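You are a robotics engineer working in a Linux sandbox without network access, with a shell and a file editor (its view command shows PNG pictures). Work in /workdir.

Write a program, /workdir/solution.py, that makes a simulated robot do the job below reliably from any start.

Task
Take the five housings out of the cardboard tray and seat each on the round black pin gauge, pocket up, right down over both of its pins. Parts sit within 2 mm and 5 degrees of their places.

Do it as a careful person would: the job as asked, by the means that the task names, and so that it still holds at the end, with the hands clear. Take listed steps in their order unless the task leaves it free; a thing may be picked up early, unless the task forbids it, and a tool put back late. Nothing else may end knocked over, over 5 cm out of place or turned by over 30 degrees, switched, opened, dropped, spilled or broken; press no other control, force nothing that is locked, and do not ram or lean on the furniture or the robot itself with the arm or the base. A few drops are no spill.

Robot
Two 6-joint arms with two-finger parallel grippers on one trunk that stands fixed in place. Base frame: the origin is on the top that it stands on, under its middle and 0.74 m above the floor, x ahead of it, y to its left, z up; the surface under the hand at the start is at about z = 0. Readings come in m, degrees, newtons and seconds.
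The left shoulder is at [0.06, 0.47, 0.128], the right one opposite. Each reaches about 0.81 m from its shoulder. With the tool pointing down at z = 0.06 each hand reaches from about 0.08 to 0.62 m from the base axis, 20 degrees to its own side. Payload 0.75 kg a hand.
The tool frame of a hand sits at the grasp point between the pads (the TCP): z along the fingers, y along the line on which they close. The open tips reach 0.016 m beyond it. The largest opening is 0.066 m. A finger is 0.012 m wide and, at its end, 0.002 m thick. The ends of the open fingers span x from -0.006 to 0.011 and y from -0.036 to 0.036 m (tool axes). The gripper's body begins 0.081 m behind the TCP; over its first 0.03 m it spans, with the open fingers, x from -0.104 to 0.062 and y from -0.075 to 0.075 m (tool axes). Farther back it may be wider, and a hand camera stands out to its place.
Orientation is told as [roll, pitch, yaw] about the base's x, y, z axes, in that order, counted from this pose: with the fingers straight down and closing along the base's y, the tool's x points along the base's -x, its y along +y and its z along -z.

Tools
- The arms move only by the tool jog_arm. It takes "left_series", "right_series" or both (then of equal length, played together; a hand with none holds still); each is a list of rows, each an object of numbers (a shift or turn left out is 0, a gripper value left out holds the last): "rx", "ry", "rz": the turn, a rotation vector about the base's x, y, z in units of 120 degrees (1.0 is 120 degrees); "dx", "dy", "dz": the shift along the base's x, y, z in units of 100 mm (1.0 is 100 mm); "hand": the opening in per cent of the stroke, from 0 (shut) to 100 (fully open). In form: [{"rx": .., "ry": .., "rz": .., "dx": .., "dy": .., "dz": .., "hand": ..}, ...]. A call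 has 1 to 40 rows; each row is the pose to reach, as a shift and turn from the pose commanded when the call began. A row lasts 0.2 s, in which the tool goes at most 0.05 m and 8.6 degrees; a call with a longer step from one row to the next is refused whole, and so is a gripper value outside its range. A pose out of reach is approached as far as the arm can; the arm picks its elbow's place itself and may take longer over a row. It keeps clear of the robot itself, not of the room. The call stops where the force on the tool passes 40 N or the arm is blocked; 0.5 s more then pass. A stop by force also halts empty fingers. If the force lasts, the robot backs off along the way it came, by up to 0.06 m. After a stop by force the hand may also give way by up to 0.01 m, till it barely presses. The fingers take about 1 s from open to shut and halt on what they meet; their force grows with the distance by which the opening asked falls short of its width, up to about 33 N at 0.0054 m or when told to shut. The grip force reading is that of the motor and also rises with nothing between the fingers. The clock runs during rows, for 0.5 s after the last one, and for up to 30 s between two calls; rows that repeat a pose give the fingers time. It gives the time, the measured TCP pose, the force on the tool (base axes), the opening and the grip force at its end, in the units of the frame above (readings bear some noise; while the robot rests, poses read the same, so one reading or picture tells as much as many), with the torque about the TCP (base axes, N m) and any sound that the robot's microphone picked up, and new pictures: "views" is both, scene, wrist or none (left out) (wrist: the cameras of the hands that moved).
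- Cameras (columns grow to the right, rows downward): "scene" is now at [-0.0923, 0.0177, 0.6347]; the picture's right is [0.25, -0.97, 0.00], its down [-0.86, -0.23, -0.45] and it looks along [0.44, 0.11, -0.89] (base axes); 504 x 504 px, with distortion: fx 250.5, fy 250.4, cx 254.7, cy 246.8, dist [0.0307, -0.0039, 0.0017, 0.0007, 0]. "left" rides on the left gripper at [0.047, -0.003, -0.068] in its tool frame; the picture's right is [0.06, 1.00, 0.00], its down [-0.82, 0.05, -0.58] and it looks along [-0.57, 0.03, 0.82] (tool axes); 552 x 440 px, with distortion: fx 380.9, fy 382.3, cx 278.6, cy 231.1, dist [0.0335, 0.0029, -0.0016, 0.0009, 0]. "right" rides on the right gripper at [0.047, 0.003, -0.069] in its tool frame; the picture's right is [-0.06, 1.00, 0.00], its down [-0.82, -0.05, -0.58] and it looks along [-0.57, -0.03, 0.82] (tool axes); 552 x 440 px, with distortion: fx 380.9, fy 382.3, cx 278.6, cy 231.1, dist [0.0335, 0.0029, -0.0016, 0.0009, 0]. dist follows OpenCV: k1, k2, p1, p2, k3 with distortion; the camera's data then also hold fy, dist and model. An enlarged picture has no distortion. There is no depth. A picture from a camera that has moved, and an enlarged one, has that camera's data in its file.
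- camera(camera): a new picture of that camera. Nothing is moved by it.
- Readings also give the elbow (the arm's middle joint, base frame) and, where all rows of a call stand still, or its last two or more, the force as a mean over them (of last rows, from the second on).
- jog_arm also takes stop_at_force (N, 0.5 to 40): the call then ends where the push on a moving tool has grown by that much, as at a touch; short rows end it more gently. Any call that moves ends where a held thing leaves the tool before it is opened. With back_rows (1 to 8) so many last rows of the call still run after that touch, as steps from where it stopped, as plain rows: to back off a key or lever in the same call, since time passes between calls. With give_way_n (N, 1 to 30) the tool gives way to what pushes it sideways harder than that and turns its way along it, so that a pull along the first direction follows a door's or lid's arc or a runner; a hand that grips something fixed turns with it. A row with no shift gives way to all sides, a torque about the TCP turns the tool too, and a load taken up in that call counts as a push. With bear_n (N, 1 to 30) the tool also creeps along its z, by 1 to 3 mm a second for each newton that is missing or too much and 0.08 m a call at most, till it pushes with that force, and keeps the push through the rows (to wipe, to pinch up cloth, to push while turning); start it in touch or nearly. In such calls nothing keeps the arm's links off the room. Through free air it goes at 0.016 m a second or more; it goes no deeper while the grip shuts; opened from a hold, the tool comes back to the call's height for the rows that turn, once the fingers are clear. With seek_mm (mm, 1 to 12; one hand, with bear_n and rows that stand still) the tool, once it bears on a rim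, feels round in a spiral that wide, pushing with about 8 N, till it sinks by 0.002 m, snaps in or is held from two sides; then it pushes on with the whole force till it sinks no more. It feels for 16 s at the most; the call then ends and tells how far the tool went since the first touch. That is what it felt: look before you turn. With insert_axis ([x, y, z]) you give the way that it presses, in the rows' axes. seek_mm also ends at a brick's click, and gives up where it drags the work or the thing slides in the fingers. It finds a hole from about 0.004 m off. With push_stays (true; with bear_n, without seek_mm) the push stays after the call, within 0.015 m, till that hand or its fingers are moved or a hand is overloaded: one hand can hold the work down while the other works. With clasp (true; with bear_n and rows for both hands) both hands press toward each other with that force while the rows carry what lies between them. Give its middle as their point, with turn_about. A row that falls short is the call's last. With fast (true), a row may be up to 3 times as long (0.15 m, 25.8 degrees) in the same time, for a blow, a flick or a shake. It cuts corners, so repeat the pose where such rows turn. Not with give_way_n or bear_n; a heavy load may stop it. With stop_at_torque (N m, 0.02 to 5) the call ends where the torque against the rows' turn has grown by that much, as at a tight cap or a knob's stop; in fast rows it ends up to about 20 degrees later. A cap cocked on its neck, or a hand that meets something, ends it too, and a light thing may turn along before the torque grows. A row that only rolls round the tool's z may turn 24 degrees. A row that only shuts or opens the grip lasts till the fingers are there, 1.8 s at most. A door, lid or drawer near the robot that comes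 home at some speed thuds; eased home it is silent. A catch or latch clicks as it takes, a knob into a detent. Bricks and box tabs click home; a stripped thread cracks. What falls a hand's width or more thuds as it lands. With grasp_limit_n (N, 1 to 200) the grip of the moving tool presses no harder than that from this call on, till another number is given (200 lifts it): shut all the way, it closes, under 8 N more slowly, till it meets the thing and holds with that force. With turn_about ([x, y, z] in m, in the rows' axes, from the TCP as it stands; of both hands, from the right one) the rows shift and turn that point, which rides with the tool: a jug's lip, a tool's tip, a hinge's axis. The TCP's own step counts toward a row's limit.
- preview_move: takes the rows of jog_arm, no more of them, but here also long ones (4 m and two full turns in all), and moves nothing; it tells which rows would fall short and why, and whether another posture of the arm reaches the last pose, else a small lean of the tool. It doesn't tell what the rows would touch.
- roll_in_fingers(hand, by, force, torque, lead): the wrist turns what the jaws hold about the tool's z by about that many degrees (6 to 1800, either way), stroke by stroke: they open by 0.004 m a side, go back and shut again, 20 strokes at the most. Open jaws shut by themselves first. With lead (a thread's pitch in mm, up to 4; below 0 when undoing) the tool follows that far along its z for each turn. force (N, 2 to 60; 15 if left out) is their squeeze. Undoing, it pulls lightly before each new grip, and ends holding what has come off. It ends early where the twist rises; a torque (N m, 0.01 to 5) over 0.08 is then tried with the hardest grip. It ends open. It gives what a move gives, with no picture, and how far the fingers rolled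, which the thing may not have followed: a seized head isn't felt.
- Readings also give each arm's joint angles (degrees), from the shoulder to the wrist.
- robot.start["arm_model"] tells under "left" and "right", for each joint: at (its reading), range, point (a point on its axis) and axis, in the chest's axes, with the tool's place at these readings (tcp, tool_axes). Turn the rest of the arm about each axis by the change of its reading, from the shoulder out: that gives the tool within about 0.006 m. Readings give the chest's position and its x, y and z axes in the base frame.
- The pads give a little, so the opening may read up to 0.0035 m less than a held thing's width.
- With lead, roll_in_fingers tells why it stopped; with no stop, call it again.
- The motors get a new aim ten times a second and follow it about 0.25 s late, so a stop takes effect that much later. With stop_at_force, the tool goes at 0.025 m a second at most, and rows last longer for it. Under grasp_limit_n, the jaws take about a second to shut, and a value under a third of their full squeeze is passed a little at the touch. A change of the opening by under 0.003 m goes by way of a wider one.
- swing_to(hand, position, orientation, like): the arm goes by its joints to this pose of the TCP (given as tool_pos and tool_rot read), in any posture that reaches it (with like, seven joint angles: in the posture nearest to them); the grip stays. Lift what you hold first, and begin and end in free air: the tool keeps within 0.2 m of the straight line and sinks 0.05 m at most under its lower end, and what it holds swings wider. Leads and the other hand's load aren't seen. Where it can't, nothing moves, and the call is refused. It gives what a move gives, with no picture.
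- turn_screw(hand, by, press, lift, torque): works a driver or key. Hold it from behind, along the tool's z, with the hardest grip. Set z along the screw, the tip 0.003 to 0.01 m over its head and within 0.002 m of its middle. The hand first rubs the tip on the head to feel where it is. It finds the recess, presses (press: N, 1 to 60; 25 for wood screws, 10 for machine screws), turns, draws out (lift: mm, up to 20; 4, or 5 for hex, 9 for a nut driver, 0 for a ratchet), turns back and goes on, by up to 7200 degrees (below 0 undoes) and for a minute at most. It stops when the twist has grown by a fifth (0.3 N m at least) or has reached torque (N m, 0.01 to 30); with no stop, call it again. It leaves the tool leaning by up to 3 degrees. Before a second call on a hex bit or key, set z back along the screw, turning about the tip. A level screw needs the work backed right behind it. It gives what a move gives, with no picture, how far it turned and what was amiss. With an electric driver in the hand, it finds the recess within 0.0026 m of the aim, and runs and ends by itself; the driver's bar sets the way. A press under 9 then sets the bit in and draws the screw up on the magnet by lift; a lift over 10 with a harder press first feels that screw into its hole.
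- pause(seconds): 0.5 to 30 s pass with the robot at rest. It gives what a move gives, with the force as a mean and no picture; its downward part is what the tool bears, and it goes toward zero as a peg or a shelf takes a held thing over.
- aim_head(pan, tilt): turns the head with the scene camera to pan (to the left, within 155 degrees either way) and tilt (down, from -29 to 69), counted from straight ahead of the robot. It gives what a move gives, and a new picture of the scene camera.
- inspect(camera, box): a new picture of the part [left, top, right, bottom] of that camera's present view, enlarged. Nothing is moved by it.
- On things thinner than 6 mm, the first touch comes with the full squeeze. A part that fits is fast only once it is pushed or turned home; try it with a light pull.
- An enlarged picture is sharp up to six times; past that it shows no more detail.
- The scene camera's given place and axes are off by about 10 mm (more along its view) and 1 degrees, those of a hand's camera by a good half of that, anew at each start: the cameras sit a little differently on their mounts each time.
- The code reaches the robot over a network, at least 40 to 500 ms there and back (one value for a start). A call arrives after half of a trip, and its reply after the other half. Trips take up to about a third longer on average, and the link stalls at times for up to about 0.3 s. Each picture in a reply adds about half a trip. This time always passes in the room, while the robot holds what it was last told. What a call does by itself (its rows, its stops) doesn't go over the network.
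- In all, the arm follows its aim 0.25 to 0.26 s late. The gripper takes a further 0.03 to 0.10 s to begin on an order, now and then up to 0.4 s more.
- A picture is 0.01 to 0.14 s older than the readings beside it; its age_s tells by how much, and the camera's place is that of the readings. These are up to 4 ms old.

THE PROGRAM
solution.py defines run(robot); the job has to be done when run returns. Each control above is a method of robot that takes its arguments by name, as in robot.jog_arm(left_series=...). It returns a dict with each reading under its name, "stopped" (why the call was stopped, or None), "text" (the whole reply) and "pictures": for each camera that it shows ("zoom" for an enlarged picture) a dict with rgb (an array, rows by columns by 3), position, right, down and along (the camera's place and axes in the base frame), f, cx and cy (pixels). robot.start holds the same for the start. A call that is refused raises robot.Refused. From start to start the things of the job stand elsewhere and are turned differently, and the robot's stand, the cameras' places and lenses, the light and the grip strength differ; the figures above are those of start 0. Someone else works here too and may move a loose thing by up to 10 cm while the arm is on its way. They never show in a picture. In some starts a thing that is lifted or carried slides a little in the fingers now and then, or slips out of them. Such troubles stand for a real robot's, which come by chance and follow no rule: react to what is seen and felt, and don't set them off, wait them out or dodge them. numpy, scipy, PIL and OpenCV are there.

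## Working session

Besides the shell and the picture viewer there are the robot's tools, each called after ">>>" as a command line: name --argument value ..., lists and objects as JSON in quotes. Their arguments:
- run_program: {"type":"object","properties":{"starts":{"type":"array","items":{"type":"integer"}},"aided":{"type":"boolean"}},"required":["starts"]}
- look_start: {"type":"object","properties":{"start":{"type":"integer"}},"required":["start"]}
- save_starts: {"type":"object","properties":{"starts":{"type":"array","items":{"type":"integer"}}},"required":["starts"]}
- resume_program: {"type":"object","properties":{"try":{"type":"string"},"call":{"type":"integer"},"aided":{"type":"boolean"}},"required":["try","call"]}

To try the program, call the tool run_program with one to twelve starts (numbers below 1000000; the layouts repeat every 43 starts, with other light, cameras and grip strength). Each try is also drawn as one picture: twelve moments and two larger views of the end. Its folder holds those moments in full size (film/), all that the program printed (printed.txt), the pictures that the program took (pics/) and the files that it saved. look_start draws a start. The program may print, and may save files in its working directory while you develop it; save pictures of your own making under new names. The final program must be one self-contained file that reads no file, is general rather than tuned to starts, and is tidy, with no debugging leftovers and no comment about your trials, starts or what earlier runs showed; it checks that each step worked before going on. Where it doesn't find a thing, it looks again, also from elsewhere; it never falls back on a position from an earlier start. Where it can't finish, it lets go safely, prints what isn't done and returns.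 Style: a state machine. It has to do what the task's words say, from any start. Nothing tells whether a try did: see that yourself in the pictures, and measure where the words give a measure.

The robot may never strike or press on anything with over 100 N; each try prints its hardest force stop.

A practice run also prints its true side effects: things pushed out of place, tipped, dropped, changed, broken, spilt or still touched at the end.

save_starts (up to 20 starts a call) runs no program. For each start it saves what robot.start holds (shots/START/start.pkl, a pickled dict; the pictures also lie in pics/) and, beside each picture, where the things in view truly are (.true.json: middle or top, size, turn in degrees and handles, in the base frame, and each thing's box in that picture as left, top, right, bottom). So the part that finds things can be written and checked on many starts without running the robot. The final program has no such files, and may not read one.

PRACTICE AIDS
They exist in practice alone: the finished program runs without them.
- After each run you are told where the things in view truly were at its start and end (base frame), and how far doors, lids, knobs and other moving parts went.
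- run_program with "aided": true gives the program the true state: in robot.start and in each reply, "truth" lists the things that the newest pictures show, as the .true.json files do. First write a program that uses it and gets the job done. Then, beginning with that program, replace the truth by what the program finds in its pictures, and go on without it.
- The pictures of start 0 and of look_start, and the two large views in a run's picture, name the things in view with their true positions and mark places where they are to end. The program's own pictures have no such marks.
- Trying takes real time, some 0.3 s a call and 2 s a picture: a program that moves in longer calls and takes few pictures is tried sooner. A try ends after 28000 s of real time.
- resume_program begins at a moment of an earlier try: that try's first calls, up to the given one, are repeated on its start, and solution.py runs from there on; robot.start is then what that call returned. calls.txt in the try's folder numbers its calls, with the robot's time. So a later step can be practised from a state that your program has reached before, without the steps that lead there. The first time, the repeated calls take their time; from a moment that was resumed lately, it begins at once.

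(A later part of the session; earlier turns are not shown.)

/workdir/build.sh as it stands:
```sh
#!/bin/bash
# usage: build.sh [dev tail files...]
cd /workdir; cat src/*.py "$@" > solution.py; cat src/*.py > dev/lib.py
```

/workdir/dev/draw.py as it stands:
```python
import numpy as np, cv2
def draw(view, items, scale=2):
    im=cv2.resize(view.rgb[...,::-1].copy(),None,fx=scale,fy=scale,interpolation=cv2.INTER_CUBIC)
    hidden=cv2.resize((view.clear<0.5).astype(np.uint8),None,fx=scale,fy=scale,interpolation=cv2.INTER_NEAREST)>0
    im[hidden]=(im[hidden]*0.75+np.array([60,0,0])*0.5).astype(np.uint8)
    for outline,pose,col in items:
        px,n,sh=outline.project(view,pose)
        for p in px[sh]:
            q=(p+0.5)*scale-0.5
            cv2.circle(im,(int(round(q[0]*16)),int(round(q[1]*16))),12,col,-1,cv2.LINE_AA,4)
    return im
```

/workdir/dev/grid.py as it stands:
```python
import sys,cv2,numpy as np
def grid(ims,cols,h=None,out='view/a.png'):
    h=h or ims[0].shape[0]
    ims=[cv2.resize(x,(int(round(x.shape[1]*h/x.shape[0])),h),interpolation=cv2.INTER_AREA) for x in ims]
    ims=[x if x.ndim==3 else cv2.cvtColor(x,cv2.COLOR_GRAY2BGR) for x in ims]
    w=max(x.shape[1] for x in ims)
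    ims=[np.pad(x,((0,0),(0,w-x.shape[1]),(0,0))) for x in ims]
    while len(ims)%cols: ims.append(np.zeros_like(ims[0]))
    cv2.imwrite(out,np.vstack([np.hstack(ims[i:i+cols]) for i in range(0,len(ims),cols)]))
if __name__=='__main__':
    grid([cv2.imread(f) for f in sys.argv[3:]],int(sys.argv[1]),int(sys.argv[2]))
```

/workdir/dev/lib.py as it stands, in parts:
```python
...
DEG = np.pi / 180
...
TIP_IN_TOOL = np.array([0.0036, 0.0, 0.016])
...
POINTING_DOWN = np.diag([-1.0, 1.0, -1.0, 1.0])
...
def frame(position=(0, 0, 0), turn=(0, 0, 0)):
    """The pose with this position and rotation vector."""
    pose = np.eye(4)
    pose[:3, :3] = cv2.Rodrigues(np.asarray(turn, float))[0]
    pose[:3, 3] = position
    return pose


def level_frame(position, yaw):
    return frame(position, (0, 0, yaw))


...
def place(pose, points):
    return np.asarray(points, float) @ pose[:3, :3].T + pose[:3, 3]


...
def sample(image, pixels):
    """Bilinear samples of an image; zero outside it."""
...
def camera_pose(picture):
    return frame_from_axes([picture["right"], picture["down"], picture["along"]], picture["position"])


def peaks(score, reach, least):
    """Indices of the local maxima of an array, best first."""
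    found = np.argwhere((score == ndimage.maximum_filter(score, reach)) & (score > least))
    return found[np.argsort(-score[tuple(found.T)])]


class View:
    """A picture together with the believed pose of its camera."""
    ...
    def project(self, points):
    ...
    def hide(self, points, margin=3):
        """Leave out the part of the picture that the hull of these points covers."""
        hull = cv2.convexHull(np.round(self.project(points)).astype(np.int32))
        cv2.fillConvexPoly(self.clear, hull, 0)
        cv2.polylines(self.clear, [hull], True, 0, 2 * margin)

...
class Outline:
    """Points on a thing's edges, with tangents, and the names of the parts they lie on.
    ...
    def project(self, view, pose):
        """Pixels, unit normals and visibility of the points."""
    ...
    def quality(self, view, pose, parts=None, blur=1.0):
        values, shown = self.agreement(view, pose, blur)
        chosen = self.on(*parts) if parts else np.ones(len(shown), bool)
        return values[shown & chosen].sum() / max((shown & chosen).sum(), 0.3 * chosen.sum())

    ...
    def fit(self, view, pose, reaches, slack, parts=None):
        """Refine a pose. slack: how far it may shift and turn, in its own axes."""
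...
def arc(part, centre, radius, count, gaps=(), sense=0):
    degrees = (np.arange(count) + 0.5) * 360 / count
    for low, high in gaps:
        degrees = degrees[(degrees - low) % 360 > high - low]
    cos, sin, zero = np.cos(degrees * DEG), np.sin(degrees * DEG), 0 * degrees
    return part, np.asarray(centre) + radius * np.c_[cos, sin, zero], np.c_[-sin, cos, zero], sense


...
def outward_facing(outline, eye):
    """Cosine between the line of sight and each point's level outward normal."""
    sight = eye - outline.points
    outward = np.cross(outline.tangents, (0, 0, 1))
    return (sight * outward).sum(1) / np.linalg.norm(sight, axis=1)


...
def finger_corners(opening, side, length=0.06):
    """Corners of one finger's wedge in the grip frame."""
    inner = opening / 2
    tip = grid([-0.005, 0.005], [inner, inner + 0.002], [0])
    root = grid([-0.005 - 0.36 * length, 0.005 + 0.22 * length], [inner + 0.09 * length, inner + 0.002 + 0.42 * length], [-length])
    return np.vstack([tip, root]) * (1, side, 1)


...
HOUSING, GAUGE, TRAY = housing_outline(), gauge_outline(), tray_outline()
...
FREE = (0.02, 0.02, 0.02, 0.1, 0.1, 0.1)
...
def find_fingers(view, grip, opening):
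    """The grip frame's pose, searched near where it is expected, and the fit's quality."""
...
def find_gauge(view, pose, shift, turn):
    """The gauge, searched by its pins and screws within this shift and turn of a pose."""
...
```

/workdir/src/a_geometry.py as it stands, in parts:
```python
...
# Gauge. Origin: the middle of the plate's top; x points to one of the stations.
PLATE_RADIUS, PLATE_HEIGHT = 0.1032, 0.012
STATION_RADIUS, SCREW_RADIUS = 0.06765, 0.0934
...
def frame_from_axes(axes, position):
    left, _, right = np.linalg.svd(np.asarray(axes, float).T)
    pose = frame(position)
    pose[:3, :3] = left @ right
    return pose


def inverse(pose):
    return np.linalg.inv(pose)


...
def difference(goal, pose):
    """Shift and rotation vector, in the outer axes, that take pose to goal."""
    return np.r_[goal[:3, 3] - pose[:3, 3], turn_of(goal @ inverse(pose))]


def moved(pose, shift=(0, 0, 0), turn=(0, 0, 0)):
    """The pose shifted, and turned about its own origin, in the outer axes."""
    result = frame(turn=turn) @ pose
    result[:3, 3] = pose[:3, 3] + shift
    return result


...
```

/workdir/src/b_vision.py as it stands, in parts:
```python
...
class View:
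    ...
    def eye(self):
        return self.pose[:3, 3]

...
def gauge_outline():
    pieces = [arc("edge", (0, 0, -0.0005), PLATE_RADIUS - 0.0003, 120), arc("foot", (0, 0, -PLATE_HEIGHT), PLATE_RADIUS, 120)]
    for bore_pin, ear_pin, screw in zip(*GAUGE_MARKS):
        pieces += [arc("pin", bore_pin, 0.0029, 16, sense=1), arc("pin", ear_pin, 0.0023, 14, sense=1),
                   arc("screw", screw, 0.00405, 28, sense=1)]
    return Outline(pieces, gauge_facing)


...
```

View /workdir/view/a.png

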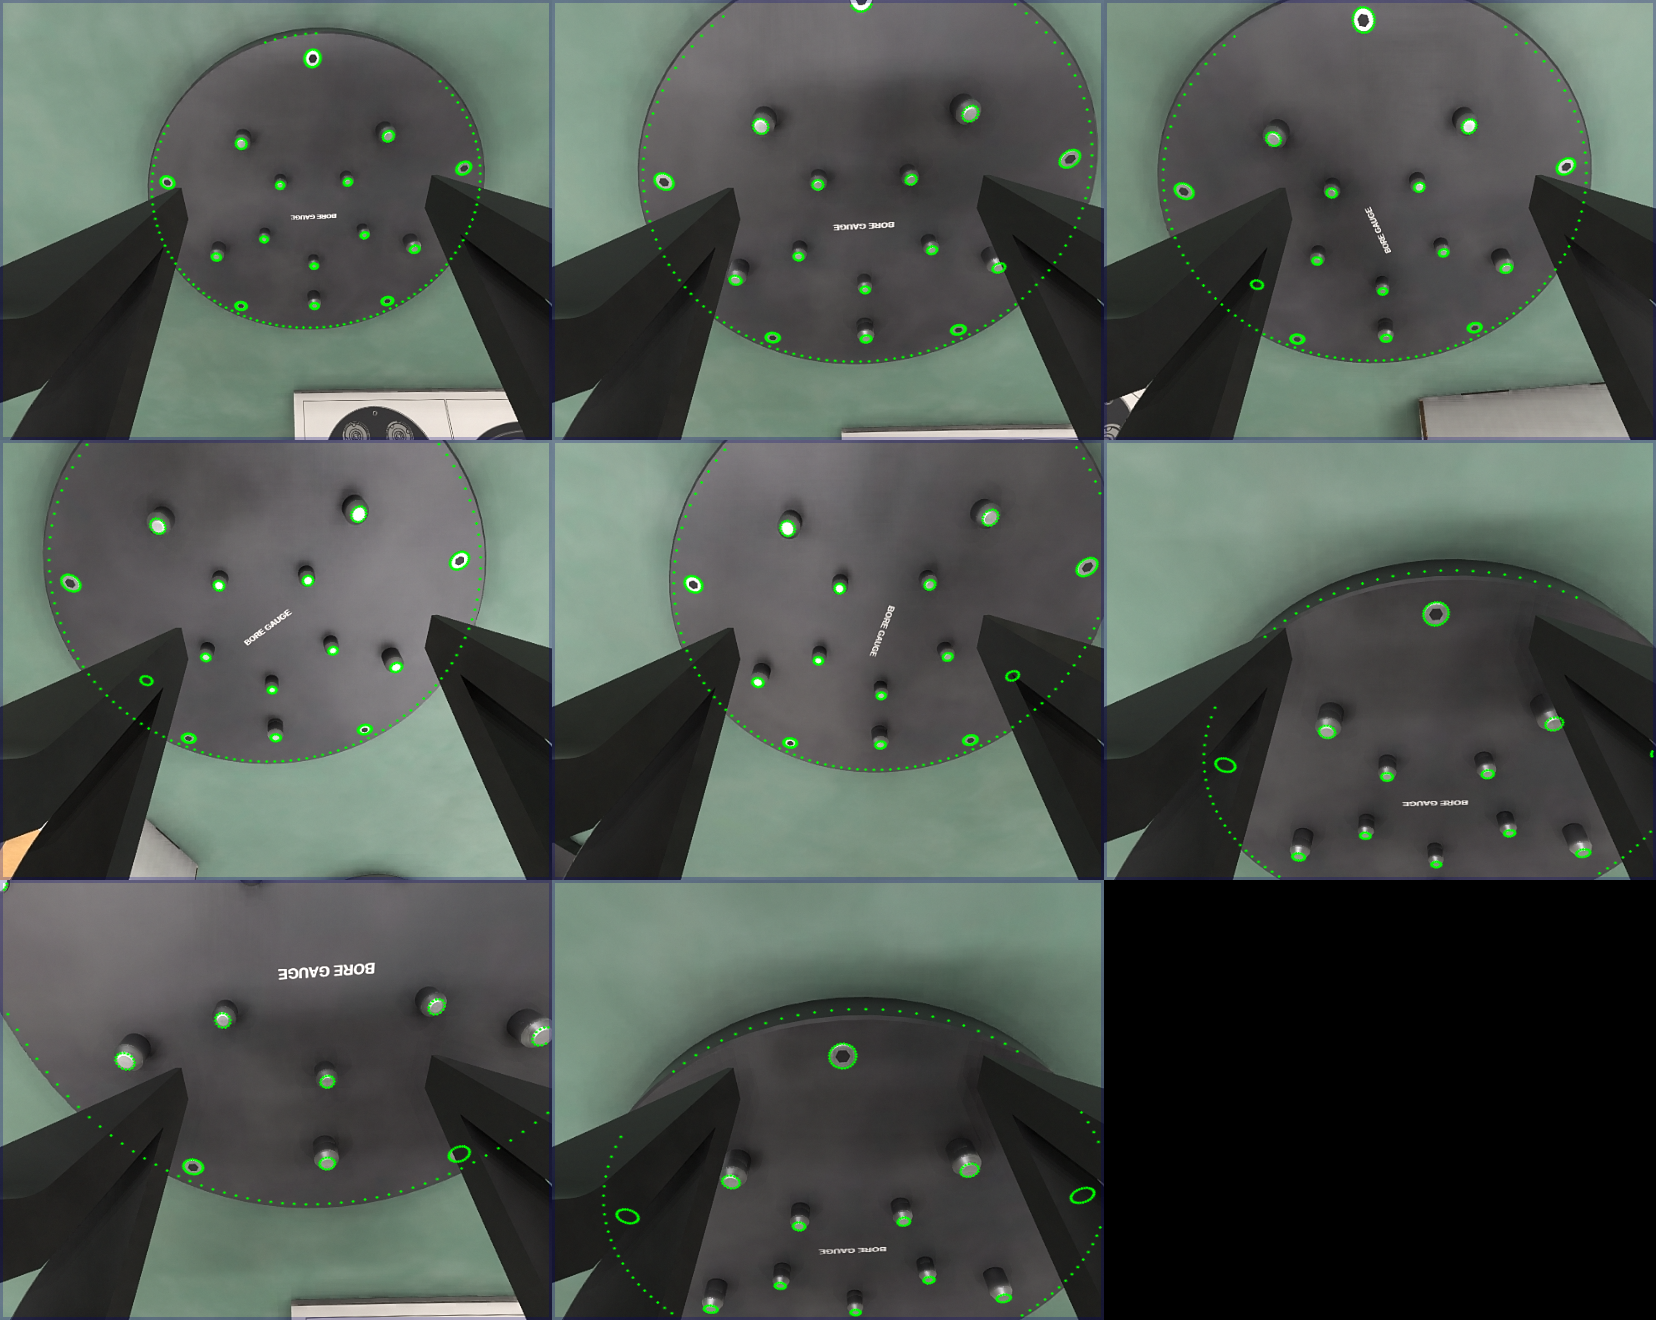

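```bash
cd /workdir && cat > dev/t3.py <<'EOF'
import sys,pickle,json,time; sys.path.insert(0,'dev')
from lib import *
from draw import draw
from grid import grid as mont
views=[]
for run in ('006','007'):
    L=pickle.load(open(f'runs/{run}_start0/log.pkl','rb'))
    for tag,r in L:
        if tag=='g':
            p=r['pictures']['right']; v=View(p,camera_pose(p))
            g=frame(r['right_tool_pos'],Rotation.from_euler('xyz',r['right_tool_rot'],degrees=True).as_rotvec())@POINTING_DOWN@frame(TIP_IN_TOOL)
            f,q=find_fingers(v,g,r['right_gripper_width'])
            for s in(-1,1): v.hide(place(f,finger_corners(r['right_gripper_width'],s)))
            s=find_gauge(v,level_frame((0.33,-0.13,0.012),0),0.03,36*DEG)
            pose=GAUGE.fit(v,s.pose,[3,2,1.5,1.5],FREE,['pin','screw'])
            print(pose[:3,3].round(4),GAUGE.quality(v,pose,['pin']).round(2),GAUGE.quality(v,pose,['screw']).round(2))
            views.append((v,pose))
pickle.dump(views,open('dev/gv.pkl','wb'))
Rs=np.arange(0.100,0.1101,0.00025); zs=np.arange(-0.018,0.002,0.0005)
maps=[]
for near in (True,False):
    S=np.zeros((len(zs),len(Rs)))
    for i,z in enumerate(zs):
        for j,R in enumerate(Rs):
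            o=Outline([arc('e',(0,0,z),R,120)],(lambda o,e: outward_facing(o,e)>0.05) if near else (lambda o,e: outward_facing(o,e)<-0.05))
            tot=0;n=0
            for v,pose in views:
                px,nr,sh=o.project(v,pose)
                a=np.log(sample(v.smooth,px+0.7*nr).mean(1)+10)-np.log(sample(v.smooth,px-0.7*nr).mean(1)+10)
                tot+=a[sh].sum(); n+=sh.sum()
            S[i,j]=tot/n
    for sg in (1,-1):
        for i,j in peaks(sg*S,5,0.01)[:4]: print(near,sg,Rs[j].round(5),zs[i].round(4),S[i,j].round(3))
    maps.append(cv2.resize(np.clip(128+S*400,0,255).astype(np.uint8),None,fx=10,fy=10,interpolation=cv2.INTER_NEAREST))
mont(maps,2)
EOF
python3 dev/t3.py
```

```text
Traceback (most recent call last):
  File "/workdir/dev/t3.py", line 11, in <module>
    g=frame(r['right_tool_pos'],Rotation.from_euler('xyz',r['right_tool_rot'],degrees=True).as_rotvec())@POINTING_DOWN@frame(TIP_IN_TOOL)
            ~^^^^^^^^^^^^^^^^^^
KeyError: 'right_tool_pos'
```

```bash
cd /workdir && python3 - <<'EOF'
import re
s=open('dev/t3.py').read()
s=s.replace("    for tag,r in L:\n        if tag=='g':","    for tag,r0 in L:\n        if 'right_tool_pos' in r0: r=r0\n        if tag=='g':").replace("p=r['pictures']","p=r0['pictures']")
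open('dev/t3.py','w').write(s)
EOF
python3 dev/t3.py
```

```text
[ 0.3439 -0.1305  0.0147] 0.81 0.94
[ 0.342  -0.1289  0.0139] 0.82 0.96
[ 0.3299 -0.1259  0.0123] 0.82 0.94
[ 0.3227 -0.1365  0.012 ] 0.96 0.97
[ 0.3421 -0.1418  0.014 ] 0.94 0.97
[ 0.3405 -0.1279  0.0145] 0.55 0.65
[ 0.341  -0.1283  0.0119] 0.83 0.86
[ 0.34   -0.1273  0.0151] 0.56 0.31
True 1 0.10525 -0.0175 0.344
True 1 0.11 -0.0015 0.117
True 1 0.1065 -0.002 0.06
True 1 0.10675 0.0 0.059
True -1 0.10375 -0.005 -0.141
True -1 0.106 0.0015 -0.079
True -1 0.10125 -0.0125 -0.071
True -1 0.10275 -0.016 -0.059
False 1 0.10525 -0.0005 0.224
False 1 0.103 0.0015 0.126
False 1 0.10875 -0.016 0.011
False 1 0.1025 -0.006 0.01
False -1 0.10475 -0.0025 -0.036
False -1 0.105 -0.0055 -0.023
False -1 0.1 -0.007 -0.016
False -1 0.10525 -0.011 -0.014
```

View /workdir/view/a.png

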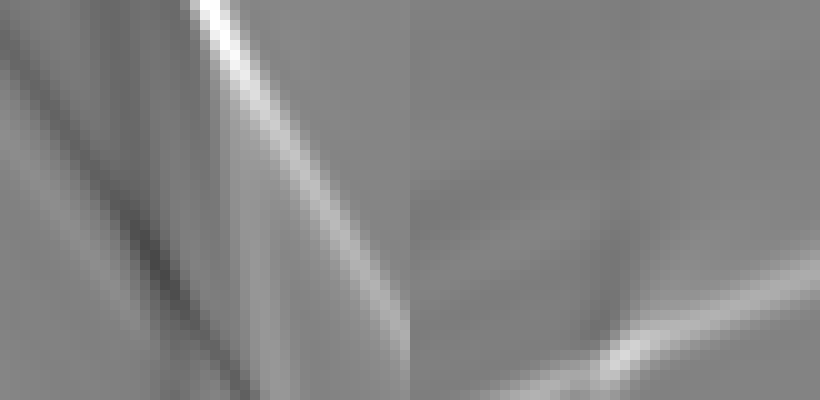

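```bash
cd /workdir && sed -i 's/zs=np.arange(-0.018,0.002,0.0005)/zs=np.arange(-0.026,0.003,0.0005)/' dev/t3.py && python3 dev/t3.py | tail -16; python3 - <<'EOF'
import sys; sys.path.insert(0,'dev')
from lib import *
import pickle
from grid import grid as mont
L=pickle.load(open('runs/007_start0/log.pkl','rb'))
ims=[r['pictures']['zoom']['rgb'][...,::-1] for t,r in L if t=='gz']
ims+= [cv2.imread(f'runs/005_start0/pics/00{k}_zoom.png') for k in (1,2,3,4,5)]
mont(ims,3,480)
EOF
```

```text
True 1 0.10525 -0.0175 0.344
True 1 0.11 -0.0015 0.117
True 1 0.107 0.002 0.06
True 1 0.1065 -0.002 0.06
True -1 0.10375 -0.005 -0.141
True -1 0.106 0.0015 -0.079
True -1 0.102 -0.025 -0.071
True -1 0.10125 -0.0125 -0.071
False 1 0.10525 -0.0005 0.224
False 1 0.103 0.0015 0.126
False 1 0.10875 -0.016 0.011
False 1 0.11 -0.0195 0.01
False -1 0.10475 -0.0025 -0.036
False -1 0.105 -0.0055 -0.023
False -1 0.1 -0.007 -0.016
False -1 0.10525 -0.011 -0.014
```

View /workdir/view/a.png

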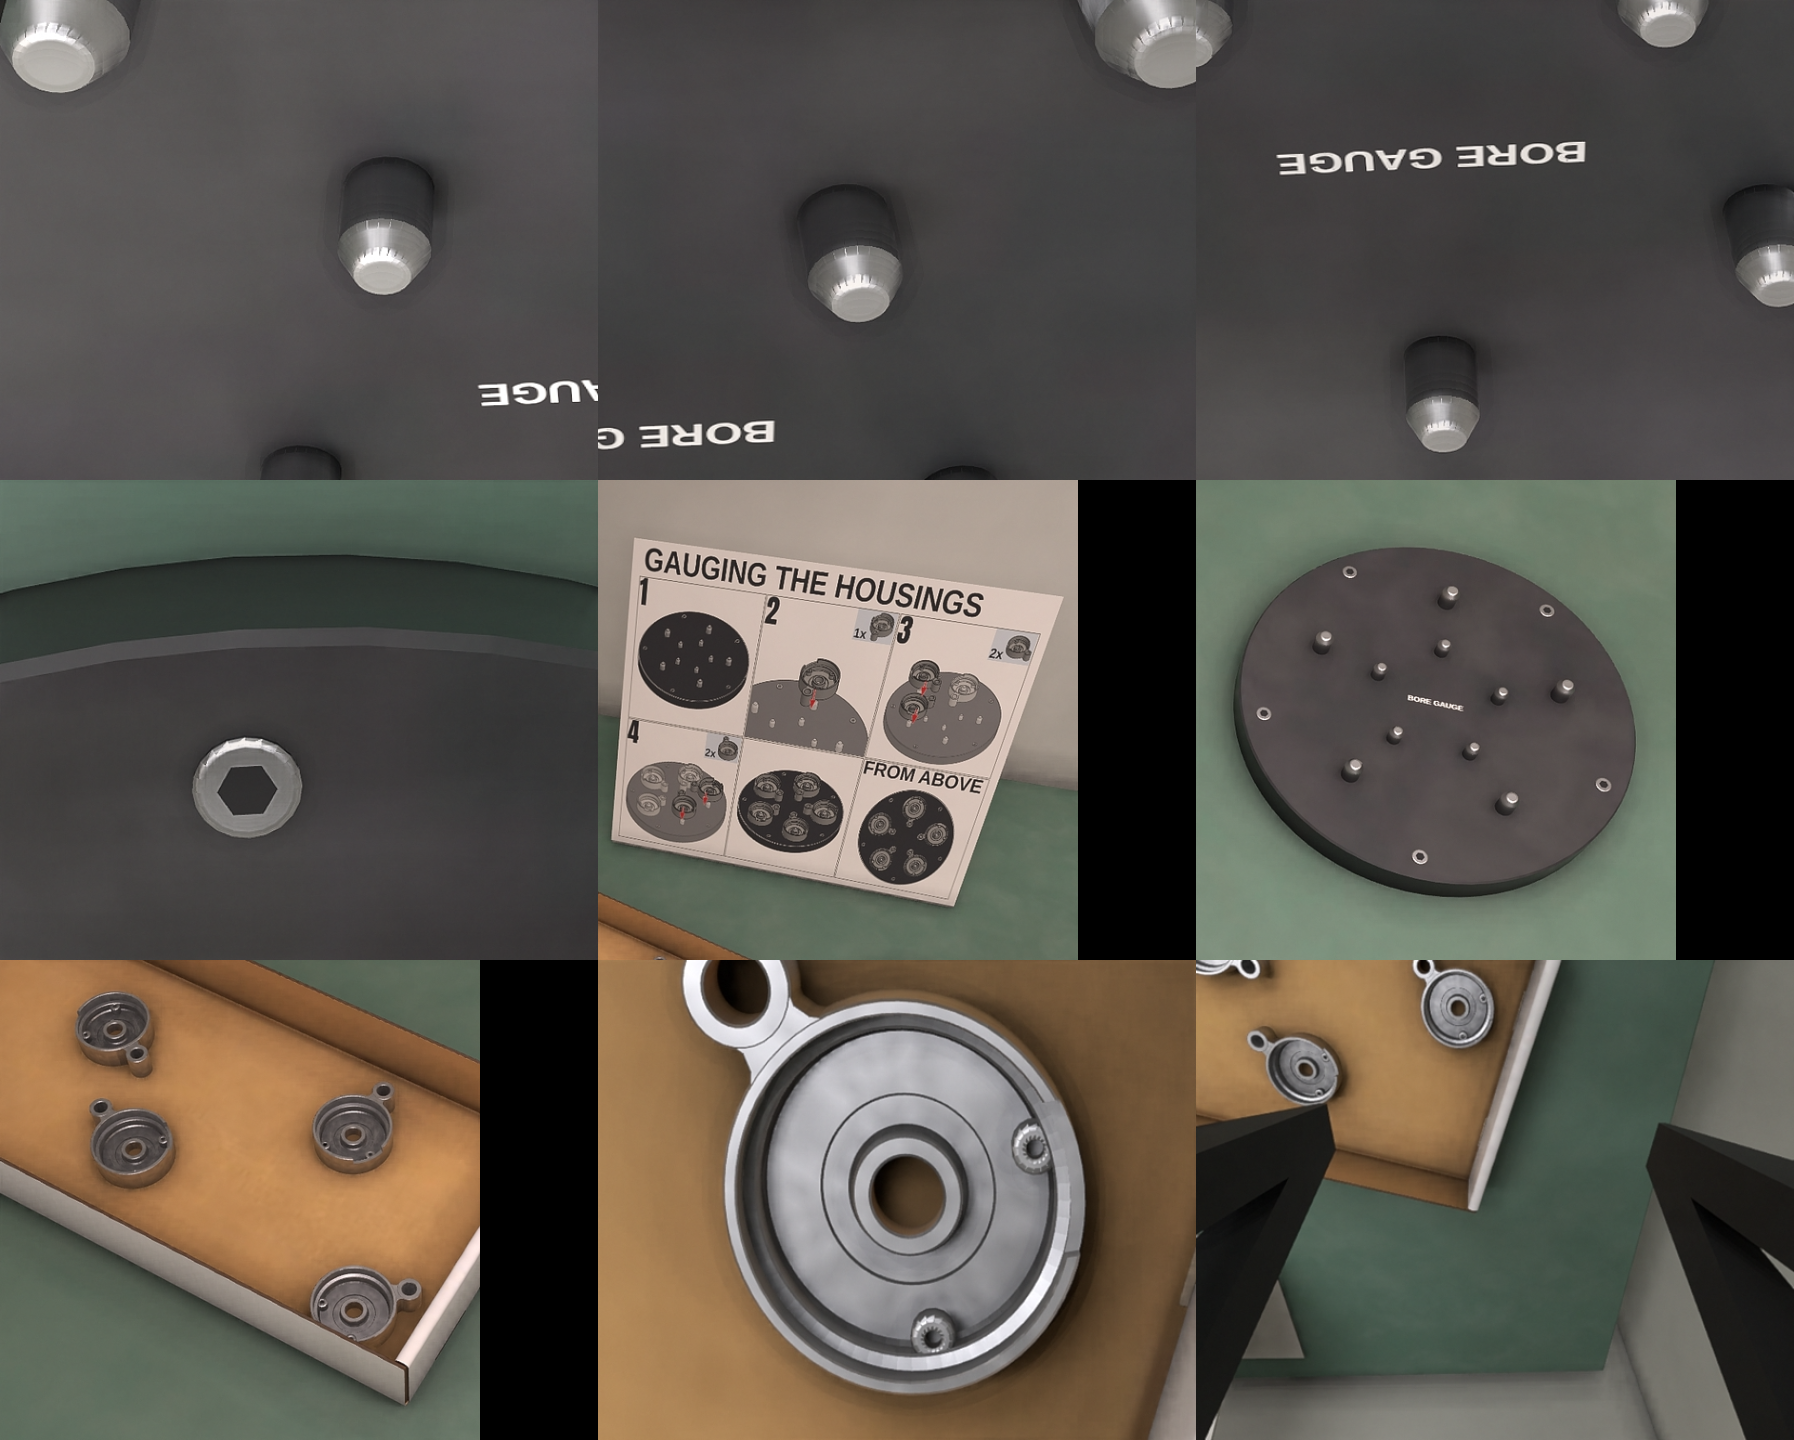

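```bash
cd /workdir && sed -i 's/PLATE_RADIUS, PLATE_HEIGHT = 0.1032, 0.012/PLATE_RADIUS, PLATE_HEIGHT = 0.1052, 0.0175/' src/a_geometry.py && python3 - <<'EOF'
s=open('src/b_vision.py').read()
s=s.replace('''arc("edge", (0, 0, -0.0005), PLATE_RADIUS - 0.0003, 120), arc("foot", (0, 0, -PLATE_HEIGHT), PLATE_RADIUS, 120)]''','''arc("edge", (0, 0, -0.0006), PLATE_RADIUS, 120), arc("foot", (0, 0, -PLATE_HEIGHT), PLATE_RADIUS, 120)]''')
open('src/b_vision.py','w').write(s)
EOF
cat > src/c_arm.py <<'EOF'
# ---------------------------------------------------------------- arms

class Trouble(Exception):
    """A step did not work."""


JOINTS = [0, 1, 3, 4, 5, 6]
LEVERS = np.array([0.45, 0.45, 0.35, 0.2, 0.2, 0.06])


class Chain:
    """An arm's kinematics, from its joint angles to the grip frame."""

    def __init__(self, start, side):
        model = start["arm_model"][side]
        chest = frame_from_axes(start["chest axes"], start["chest position"])
        self.home = np.radians(model["at"])[JOINTS]
        self.limits = np.radians(model["range"])[JOINTS]
        self.pivots = place(chest, model["point"])[JOINTS]
        self.axes = np.array(model["axis"])[JOINTS] @ chest[:3, :3].T
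        self.axes /= np.linalg.norm(self.axes, axis=1, keepdims=True)
        self.home_pose = chest @ frame_from_axes(model["tool_axes"], model["tcp"]) @ frame(TIP_IN_TOOL)

    def forward(self, joints):
        """The grip's pose and its Jacobian."""
        pose, axes, pivots = np.eye(4), [], []
        for axis, pivot, angle in zip(self.axes, self.pivots, joints - self.home):
            axes.append(pose[:3, :3] @ axis)
            pivots.append(place(pose, pivot))
            link = frame(turn=axis * angle)
            link[:3, 3] = pivot - link[:3, :3] @ pivot
            pose = pose @ link
        pose = pose @ self.home_pose
        return pose, np.hstack([np.cross(axes, pose[:3, 3] - pivots), axes]).T

    def pose(self, joints):
        return self.forward(joints)[0]

    def solve(self, goal, joints):
        """The joint angles, near the given ones, that bring the grip to the goal."""
        for _ in range(40):
            pose, jacobian = self.forward(joints)
            error = difference(goal, pose)
            if np.abs(error).max() < 1e-6:
                return joints
            step = np.linalg.solve(jacobian.T @ jacobian + 1e-6 * np.eye(6), jacobian.T @ error)
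            joints = joints + step * min(1.0, 0.4 / np.abs(step).max())
        raise Trouble("a pose is out of reach")
EOF
cat > dev/tail_ctl.py <<'EOF'

import pickle
class Arm0:
    def __init__(s, robot, side):
        s.robot, s.side = robot, side
        s.chain = Chain(robot.start, side)
        s.joints = s.chain.home
        s.read(robot.start)
        s.centre = np.radians([0,-1.15,-0.48,0,0.12,0]); s.half=np.radians([.22,1.15,.52,.3,.32,.25])
    def read(s, r):
        s.r=r
        T = frame(r[s.side+'_tool_pos'], Rotation.from_euler('xyz', r[s.side+'_tool_rot'], degrees=True).as_rotvec()) @ POINTING_DOWN @ frame(TIP_IN_TOOL)
        s.joints = s.chain.solve(T, np.radians(r[s.side+'_joint angles'])[JOINTS])
        s.pose = T
    def swing(s, pose):
        tool = pose @ inverse(frame(TIP_IN_TOOL))
        rpy = Rotation.from_matrix((tool @ POINTING_DOWN)[:3,:3]).as_euler('xyz', degrees=True)
        s.read(s.robot.swing_to(hand=s.side, position=tool[:3,3].tolist(), orientation=rpy.tolist()))
        s.aim = s.chain.solve(pose, s.joints)
    def send(s, aims):
        T0 = s.chain.pose(s.aim) @ inverse(frame(TIP_IN_TOOL)); rows=[]
        for a in aims:
            d = difference(s.chain.pose(a) @ inverse(frame(TIP_IN_TOOL)), T0)
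            rows.append(dict(zip(('dx','dy','dz','rx','ry','rz'), np.r_[d[:3]/0.1, d[3:]/(120*DEG)].tolist())))
        s.read(s.robot.jog_arm(**{s.side+'_series': rows})); s.aim=aims[-1]
    def step(s, goal, hold, relax):
        q0=s.joints; d=goal-q0
        way=np.sign(d)*(np.abs(d)*LEVERS>0.00015)
        lead=s.centre+way*s.half
        n=max(1,int(np.ceil(np.abs(d*LEVERS).max()/0.005)))
        aims=[q0+d*np.abs(way)*k/n+lead for k in range(0,n+1)]
        aims+= [aims[-1]]*hold
        edge=aims[-1]
        if relax: aims.append(edge-way*s.half)
        s.send(aims)
        res=(edge-s.joints-lead)*np.abs(way)
        s.centre=s.centre+0.5*res; s.half=np.maximum(s.half+0.5*way*res,0.02*DEG)
        return way,res

def run(robot):
    rng=np.random.default_rng(1); log=[]
    a=Arm0(robot,'right')
    base=level_frame((0.3,-0.2,0.13),0.5)@POINTING_DOWN
    a.swing(base)
    for hold,relax in ((2,True),(5,True),(2,False)):
        out=[]
        for k in range(10):
            goal=moved(base,rng.uniform(-1,1,3)*0.008,rng.uniform(-1,1,3)*1.5*DEG)
            q=a.chain.solve(goal,a.joints); e=[]
            for it in range(4):
                q0=a.joints
                way,res=a.step(q,hold,relax)
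                d=difference(goal,a.pose); e.append(np.linalg.norm(d[:3])*1000)
                log.append((hold,relax,k,it,q0,q,a.joints,way,res,a.centre,a.half,a.r['right_contact_force']))
            out.append(e)
        print(hold,relax,np.round(np.mean(out,0),2),np.round(np.max(out,0),2),np.round(a.centre/DEG,2),np.round(a.half/DEG,2))
        p=a.pose; a.read(robot.pause(seconds=5)); print('creep',np.round(difference(a.pose,p)[:3]*1000,2))
    pickle.dump(log,open('ctl.pkl','wb'))
EOF
bash build.sh dev/tail_ctl.py
```

```text
(no output)
```

>>> run_program --starts '[0,3,5]' --aided true

```text
start 0: the program ran to its end; ended at 279 s after 124 calls; force stops 0; side effects: none; picture: runs/009_start0/film.png
truly, at the start (base frame, m): deburred housing middle [0.327, 0.46, 0.012], turned -140.0 degrees; deburred housing middle [0.373, 0.341, 0.012], turned -130.0 degrees; deburred housing middle [0.295, 0.308, 0.012], turned 55.0 degrees; deburred housing middle [0.342, 0.166, 0.012], turned -20.0 degrees; deburred housing middle [0.217, 0.128, 0.012], turned -60.0 degrees; tagged cardboard tray middle [0.325, 0.284, 0.026], turned -15.0 degrees
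truly, at the end (base frame, m): deburred housing middle [0.327, 0.46, 0.012], turned -140.0 degrees; deburred housing middle [0.373, 0.341, 0.012], turned -130.0 degrees; deburred housing middle [0.295, 0.308, 0.012], turned 55.0 degrees; deburred housing middle [0.342, 0.166, 0.012], turned -20.0 degrees; deburred housing middle [0.217, 0.128, 0.012], turned -60.0 degrees; tagged cardboard tray middle [0.325, 0.284, 0.026], turned -15.0 degrees; gauging leaflet middle [0.636, 0.054, 0.133], turned -91.0 degrees
2 True [1.07 0.95 1.02 0.95] [1.8  1.84 1.87 2.35] [ 0.07 -1.06 -0.3  -0.01  0.1   0.12] [0.1  0.87 0.35 0.02 0.14 0.13]
creep [ 0.08 -0.07  0.2 ]
5 True [1.27 0.85 0.64 0.73] [2.36 1.62 1.29 1.9 ] [-0.11 -1.06 -0.27  0.05  0.05 -0.01] [0.19 1.   0.46 0.12 0.15 0.06]
creep [0.   0.19 0.6 ]
2 False [1.21 0.8  1.08 0.85] [2.11 1.48 1.91 1.48] [ 0.   -1.   -0.44  0.16  0.07  0.04] [0.07 0.88 0.4  0.14 0.17 0.19]
creep [0.41 1.23 0.89]

start 3: the program ran to its end; ended at 277 s after 124 calls; force stops 0; side effects: none; picture: runs/009_start3/film.png
truly, at the start (base frame, m): deburred housing middle [0.165, 0.239, 0.012], turned 105.0 degrees; deburred housing middle [0.251, 0.188, 0.012], turned -114.0 degrees; deburred housing middle [0.185, 0.134, 0.012], turned 71.0 degrees; deburred housing middle [0.27, 0.061, 0.012], turned 87.0 degrees; deburred housing middle [0.243, -0.062, 0.012], turned -8.0 degrees; tagged cardboard tray middle [0.221, 0.12, 0.026], turned 1.0 degrees; gauging leaflet middle [0.637, 0.012, 0.133], turned -96.0 degrees
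truly, at the end (base frame, m): deburred housing middle [0.165, 0.239, 0.012], turned 105.0 degrees; deburred housing middle [0.251, 0.188, 0.012], turned -114.0 degrees; deburred housing middle [0.185, 0.134, 0.012], turned 71.0 degrees; deburred housing middle [0.27, 0.061, 0.012], turned 87.0 degrees; deburred housing middle [0.243, -0.062, 0.012], turned -8.0 degrees; tagged cardboard tray middle [0.221, 0.12, 0.026], turned 1.0 degrees; gauging leaflet middle [0.637, 0.012, 0.133], turned -96.0 degrees
2 True [1.49 0.94 0.99 0.85] [2.31 2.09 1.83 1.62] [-0.03 -0.96 -0.34 -0.13 -0.02 -0.03] [0.25 1.   0.34 0.15 0.11 0.09]
creep [-0.1  -0.29  0.  ]
5 True [1.06 1.09 1.   0.94] [1.98 1.85 1.9  1.38] [ 0.08 -1.05 -0.38  0.03  0.    0.03] [0.09 0.94 0.26 0.14 0.23 0.09]
creep [0.21 0.24 0.59]
2 False [1.09 0.91 0.93 0.88] [1.6  1.52 1.46 1.5 ] [ 0.08 -0.84 -0.47 -0.04  0.13 -0.05] [0.13 0.89 0.2  0.19 0.15 0.16]
creep [0.24 0.64 1.19]

start 5: the program ran to its end; ended at 240 s after 124 calls; force stops 0; side effects: none; picture: runs/009_start5/film.png
truly, at the start (base frame, m): deburred housing middle [0.116, 0.278, 0.012], turned 105.0 degrees; deburred housing middle [0.274, 0.207, 0.012], turned -68.0 degrees; deburred housing middle [0.214, 0.075, 0.012], turned -79.0 degrees; deburred housing middle [0.286, 0.068, 0.012], turned 100.0 degrees; deburred housing middle [0.194, -0.031, 0.012], turned 75.0 degrees; tagged cardboard tray middle [0.215, 0.128, 0.026], turned 12.0 degrees; gauging leaflet middle [0.538, -0.09, 0.133], turned -84.0 degrees
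truly, at the end (base frame, m): deburred housing middle [0.116, 0.278, 0.012], turned 105.0 degrees; deburred housing middle [0.274, 0.207, 0.012], turned -68.0 degrees; deburred housing middle [0.214, 0.075, 0.012], turned -79.0 degrees; deburred housing middle [0.286, 0.068, 0.012], turned 100.0 degrees; deburred housing middle [0.194, -0.031, 0.012], turned 75.0 degrees; gauging leaflet middle [0.538, -0.09, 0.133], turned -84.0 degrees; tagged cardboard tray middle [0.215, 0.128, 0.026], turned 12.0 degrees
2 True [1.5  1.   1.08 0.81] [3.19 1.84 2.13 1.67] [-0.02 -0.83 -0.38 -0.05  0.11 -0.08] [0.06 0.84 0.42 0.02 0.11 0.13]
creep [ 0.02  0.01 -0.21]
5 True [1.5  0.81 0.63 0.58] [2.21 1.53 1.34 0.85] [-0.06 -0.96 -0.32  0.12  0.01  0.01] [0.14 0.89 0.44 0.2  0.02 0.15]
creep [-0.23 -0.51  0.01]
2 False [0.85 0.87 0.75 0.99] [1.57 1.88 1.48 1.95] [ 0.01 -0.84 -0.55 -0.11  0.19  0.02] [0.14 0.84 0.39 0.13 0.21 0.25]
creep [0.46 0.86 0.88]
```

```bash
cd /workdir && python3 - <<'EOF'
import pickle,numpy as np
np.set_printoptions(precision=2,suppress=True,linewidth=200,sign=' ')
L=pickle.load(open('runs/009_start0/ctl.pkl','rb'))
for hold,relax,k,it,q0,q,q1,way,res,c,h,f in L[40:72]:
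    print(k,it,'want',np.degrees(q-q0),'got',np.degrees(q1-q0),'c',np.degrees(c),'h',np.degrees(h),f)
Q=np.degrees([x[6] for x in L])
for j in range(6):
    best=max(((abs(np.exp(2j*np.pi*Q[:,j]/s).mean()),s) for s in np.arange(0.02,0.2,0.0001)))
    print(j,best)
EOF
```

```text
0 0 want [-0.    0.31  0.32 -0.5  -0.4   0.61] got [ 0.03  0.26  0.5  -0.35 -0.56  0.7 ] c [ 0.07 -1.03 -0.39 -0.09  0.18  0.08] h [ 0.1   0.89  0.26  0.09  0.07  0.09] [-2.0, -1.8, -2.4]
0 1 want [-0.03  0.05 -0.18 -0.15  0.15 -0.08] got [-0.02  0.06 -0.16 -0.13  0.35 -0.08] c [ 0.06 -1.03 -0.41 -0.1   0.08  0.08] h [ 0.1   0.89  0.27  0.1   0.02  0.09] [-2.4, -3.6, -2.5]
0 2 want [-0.01 -0.01 -0.03 -0.02 -0.2  -0.01] got [-0.03 -0.01 -0.05 -0.   -0.26  0.07] c [ 0.06 -1.03 -0.4  -0.1   0.11  0.08] h [ 0.1   0.89  0.26  0.1   0.02  0.09] [3.1, 2.6, 1.4]
0 3 want [ 0.02  0.    0.02 -0.02  0.06 -0.07] got [ 0.01 -0.02 -0.01 -0.    0.03  0.01] c [ 0.06 -1.03 -0.4  -0.1   0.13  0.08] h [ 0.1   0.89  0.26  0.1   0.03  0.09] [-0.8, -1.5, -2.6]
1 0 want [ 1.84 -0.16 -0.26 -1.11 -1.43  1.43] got [ 1.97 -0.25 -0.16 -1.3  -1.28  1.59] c [-0.   -0.99 -0.45 -0.01  0.05 -0.  ] h [ 0.04  0.84  0.31  0.02  0.11  0.02] [1.3, 0.4, 0.4]
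1 1 want [-0.13  0.09 -0.1   0.19 -0.15 -0.16] got [-0.02 -0.02 -0.04  0.06 -0.08 -0.14] c [-0.06 -0.94 -0.48  0.06  0.02 -0.02] h [ 0.09  0.9   0.34  0.08  0.14  0.03] [-0.5, -0.8, -1.5]
1 2 want [-0.11  0.11 -0.07  0.12 -0.07 -0.03] got [-0.1   0.21 -0.18  0.1  -0.07 -0.03] c [-0.06 -0.99 -0.43  0.07  0.02 -0.02] h [ 0.1   0.84  0.29  0.09  0.14  0.03] [0.6, 2.4, 0.8]
1 3 want [-0.01 -0.11  0.12  0.02 -0.   -0.  ] got [-0.08 -0.   -0.02  0.1  -0.02 -0.21] c [-0.06 -1.04 -0.36  0.07  0.02 -0.02] h [ 0.1   0.89  0.35  0.09  0.14  0.03] [2.0, 4.3, 0.2]
2 0 want [-1.13  3.06 -3.13 -0.82  3.25 -2.12] got [-1.18  3.02 -2.91 -0.79  3.21 -2.19] c [-0.03 -1.02 -0.47  0.05  0.04  0.02] h [ 0.07  0.91  0.46  0.11  0.16  0.02] [1.2, -0.2, -0.1]
2 1 want [ 0.05  0.04 -0.22 -0.03  0.04  0.07] got [ 0.04  0.01 -0.26  0.04  0.02  0.13] c [-0.03 -1.01 -0.46  0.05  0.04  0.02] h [ 0.08  0.93  0.45  0.11  0.16  0.02] [-2.5, -3.2, -3.3]
2 2 want [ 0.02  0.03  0.03 -0.07  0.01 -0.06] got [ 0.02  0.12 -0.03 -0.07  0.04  0.04] c [-0.03 -1.05 -0.42  0.05  0.04  0.02] h [ 0.08  0.88  0.48  0.11  0.16  0.02] [1.1, 1.0, 0.2]
2 3 want [-0.01 -0.09  0.07 -0.01 -0.03 -0.1 ] got [-0.04 -0.05  0.07  0.07 -0.14 -0.05] c [-0.03 -1.07 -0.42  0.05  0.04  0.02] h [ 0.08  0.9   0.48  0.11  0.16  0.02] [4.2, 4.7, 1.6]
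3 0 want [ 0.5   0.56 -1.01  0.64  0.23  2.37] got [ 0.45  0.46 -1.01  0.66  0.14  2.2 ] c [-0.   -1.02 -0.42  0.03  0.08  0.11] h [ 0.11  0.95  0.48  0.1   0.2   0.11] [-0.3, 0.7, 0.2]
3 1 want [ 0.05  0.1   0.01 -0.02  0.08  0.17] got [ 0.08  0.21  0.03  0.11  0.04  0.05] c [-0.02 -1.07 -0.42  0.03  0.1   0.17] h [ 0.09  0.9   0.48  0.1   0.22  0.17] [0.0, 0.4, -1.9]
3 2 want [-0.03 -0.1  -0.03 -0.13  0.04  0.12] got [ 0.01 -0.07 -0.14 -0.1  -0.08  0.24] c [-0.04 -1.09 -0.37  0.02  0.1   0.17] h [ 0.11  0.92  0.42  0.12  0.22  0.17] [1.7, 2.5, 0.4]
3 3 want [-0.04 -0.03  0.11 -0.03  0.12 -0.11] got [-0.07 -0.2   0.33  0.07  0.07  0.12] c [-0.02 -1.   -0.47  0.02  0.12  0.17] h [ 0.1   0.84  0.31  0.12  0.25  0.17] [-1.8, -2.5, -2.7]
4 0 want [-0.74 -2.13  2.18 -1.19 -0.66 -1.05] got [-0.78 -2.1   2.1  -1.08 -0.8  -1.12] c [-0.   -1.02 -0.44 -0.04  0.2   0.2 ] h [ 0.08  0.85  0.35  0.17  0.18  0.13] [1.4, 0.1, -1.6]
4 1 want [ 0.04 -0.03  0.08 -0.11  0.15  0.07] got [ 0.04 -0.02  0.11 -0.19  0.3   0.18] c [-0.   -1.02 -0.45  0.    0.12  0.2 ] h [ 0.08  0.85  0.34  0.13  0.1   0.13] [0.1, -0.5, -0.9]
4 2 want [-0.   -0.01 -0.03  0.08 -0.15 -0.11] got [ 0.03  0.01 -0.09  0.03 -0.14 -0.07] c [-0.   -1.02 -0.42  0.03  0.12  0.2 ] h [ 0.08  0.85  0.31  0.16  0.11  0.13] [1.9, 3.2, 0.5]
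4 3 want [-0.04 -0.01  0.06  0.05 -0.01 -0.05] got [-0.06 -0.07  0.13  0.27  0.07  0.28] c [ 0.01 -1.02 -0.46 -0.08  0.12  0.2 ] h [ 0.07  0.85  0.27  0.05  0.11  0.13] [0.5, 1.5, 0.2]
5 0 want [ 0.82  0.45  0.8  -0.8  -1.2   0.34] got [ 0.65  0.44  0.52 -0.79 -1.    0.47] c [ 0.09 -1.01 -0.32 -0.09  0.01  0.13] h [ 0.15  0.86  0.41  0.06  0.21  0.07] [0.9, -0.2, 0.6]
5 1 want [ 0.16  0.01  0.28 -0.02 -0.2  -0.14] got [ 0.23  0.03  0.35 -0.1  -0.33  0.27] c [ 0.06 -1.01 -0.35 -0.09  0.08  0.13] h [ 0.11  0.86  0.38  0.06  0.14  0.07] [-0.9, -1.5, -2.1]
5 2 want [-0.07 -0.02 -0.07  0.08  0.13 -0.4 ] got [-0.02 -0.03 -0.3   0.04  0.42 -0.04] c [ 0.03 -1.01 -0.23 -0.06 -0.07 -0.05] h [ 0.14  0.86  0.26  0.08  0.02  0.25] [2.2, 2.2, 1.3]
5 3 want [-0.05  0.01  0.24  0.04 -0.29 -0.36] got [ 0.01  0.    0.35 -0.01 -0.37 -0.48] c [ 0.   -1.01 -0.29 -0.06 -0.03  0.01] h [ 0.17  0.86  0.2   0.08  0.02  0.19] [1.6, 0.9, 0.9]
6 0 want [ 0.44 -0.7   0.81  2.45 -0.98 -0.06] got [ 0.38 -0.49  0.64  2.4  -1.1   0.04] c [ 0.03 -1.12 -0.21 -0.04  0.03  0.01] h [ 0.19  0.96  0.29  0.1   0.02  0.19] [4.7, 6.5, 2.3]
6 1 want [ 0.05 -0.21  0.17  0.04  0.12 -0.1 ] got [ 0.23 -0.27  0.24 -0.04 -0.07  0.24] c [-0.06 -1.09 -0.24 -0.    0.12  0.01] h [ 0.1   0.93  0.25  0.14  0.11  0.19] [1.8, 4.4, 0.2]
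6 2 want [-0.18  0.06 -0.08  0.08  0.18 -0.34] got [-0.34  0.06 -0.13  0.3   0.29 -0.52] c [ 0.02 -1.08 -0.22 -0.11  0.06  0.1 ] h [ 0.02  0.94  0.22  0.03  0.06  0.1 ] [1.6, 1.7, 0.4]
6 3 want [ 0.16  0.01  0.05 -0.22 -0.11  0.17] got [ 0.06 -0.03  0.12 -0.1  -0.05  0.08] c [ 0.07 -1.08 -0.25 -0.18  0.04  0.14] h [ 0.08  0.94  0.19  0.09  0.08  0.15] [2.4, 3.1, 0.7]
7 0 want [-0.73  1.61 -3.42 -1.17  2.36  0.24] got [-0.62  1.43 -3.03 -1.45  2.43  0.46] c [ 0.01 -0.99 -0.45 -0.04  0.    0.04] h [ 0.13  1.03  0.38  0.02  0.05  0.04] [-3.4, -4.7, -3.6]
7 1 want [-0.11  0.19 -0.39  0.27 -0.07 -0.21] got [-0.03  0.41 -0.49  0.16 -0.09 -0.16] c [-0.03 -1.1  -0.4   0.02  0.01  0.01] h [ 0.18  0.92  0.33  0.08  0.04  0.07] [0.0, 1.1, -1.8]
7 2 want [-0.09 -0.22  0.1   0.12  0.02 -0.05] got [-0.18 -0.07 -0.01  0.26 -0.12  0.06] c [ 0.02 -1.18 -0.34 -0.05  0.01  0.01] h [ 0.13  0.99  0.38  0.02  0.04  0.07] [6.5, 5.6, 2.9]
7 3 want [ 0.09 -0.15  0.11 -0.14  0.14 -0.11] got [ 0.18 -0.44  0.35 -0.16  0.26 -0.08] c [-0.03 -1.03 -0.46 -0.04 -0.05  0.01] h [ 0.09  0.85  0.26  0.02  0.02  0.07] [-4.0, -4.8, -4.8]
0 (np.float64(0.2315246431961684), np.float64(0.08079999999999964))
1 (np.float64(0.20744349230010362), np.float64(0.020399999999999998))
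2 (np.float64(0.268531524507405), np.float64(0.11209999999999945))
3 (np.float64(0.30857746872576), np.float64(0.04929999999999982))
4 (np.float64(0.22714357645935965), np.float64(0.03359999999999992))
5 (np.float64(0.26358337000490945), np.float64(0.06369999999999974))
```

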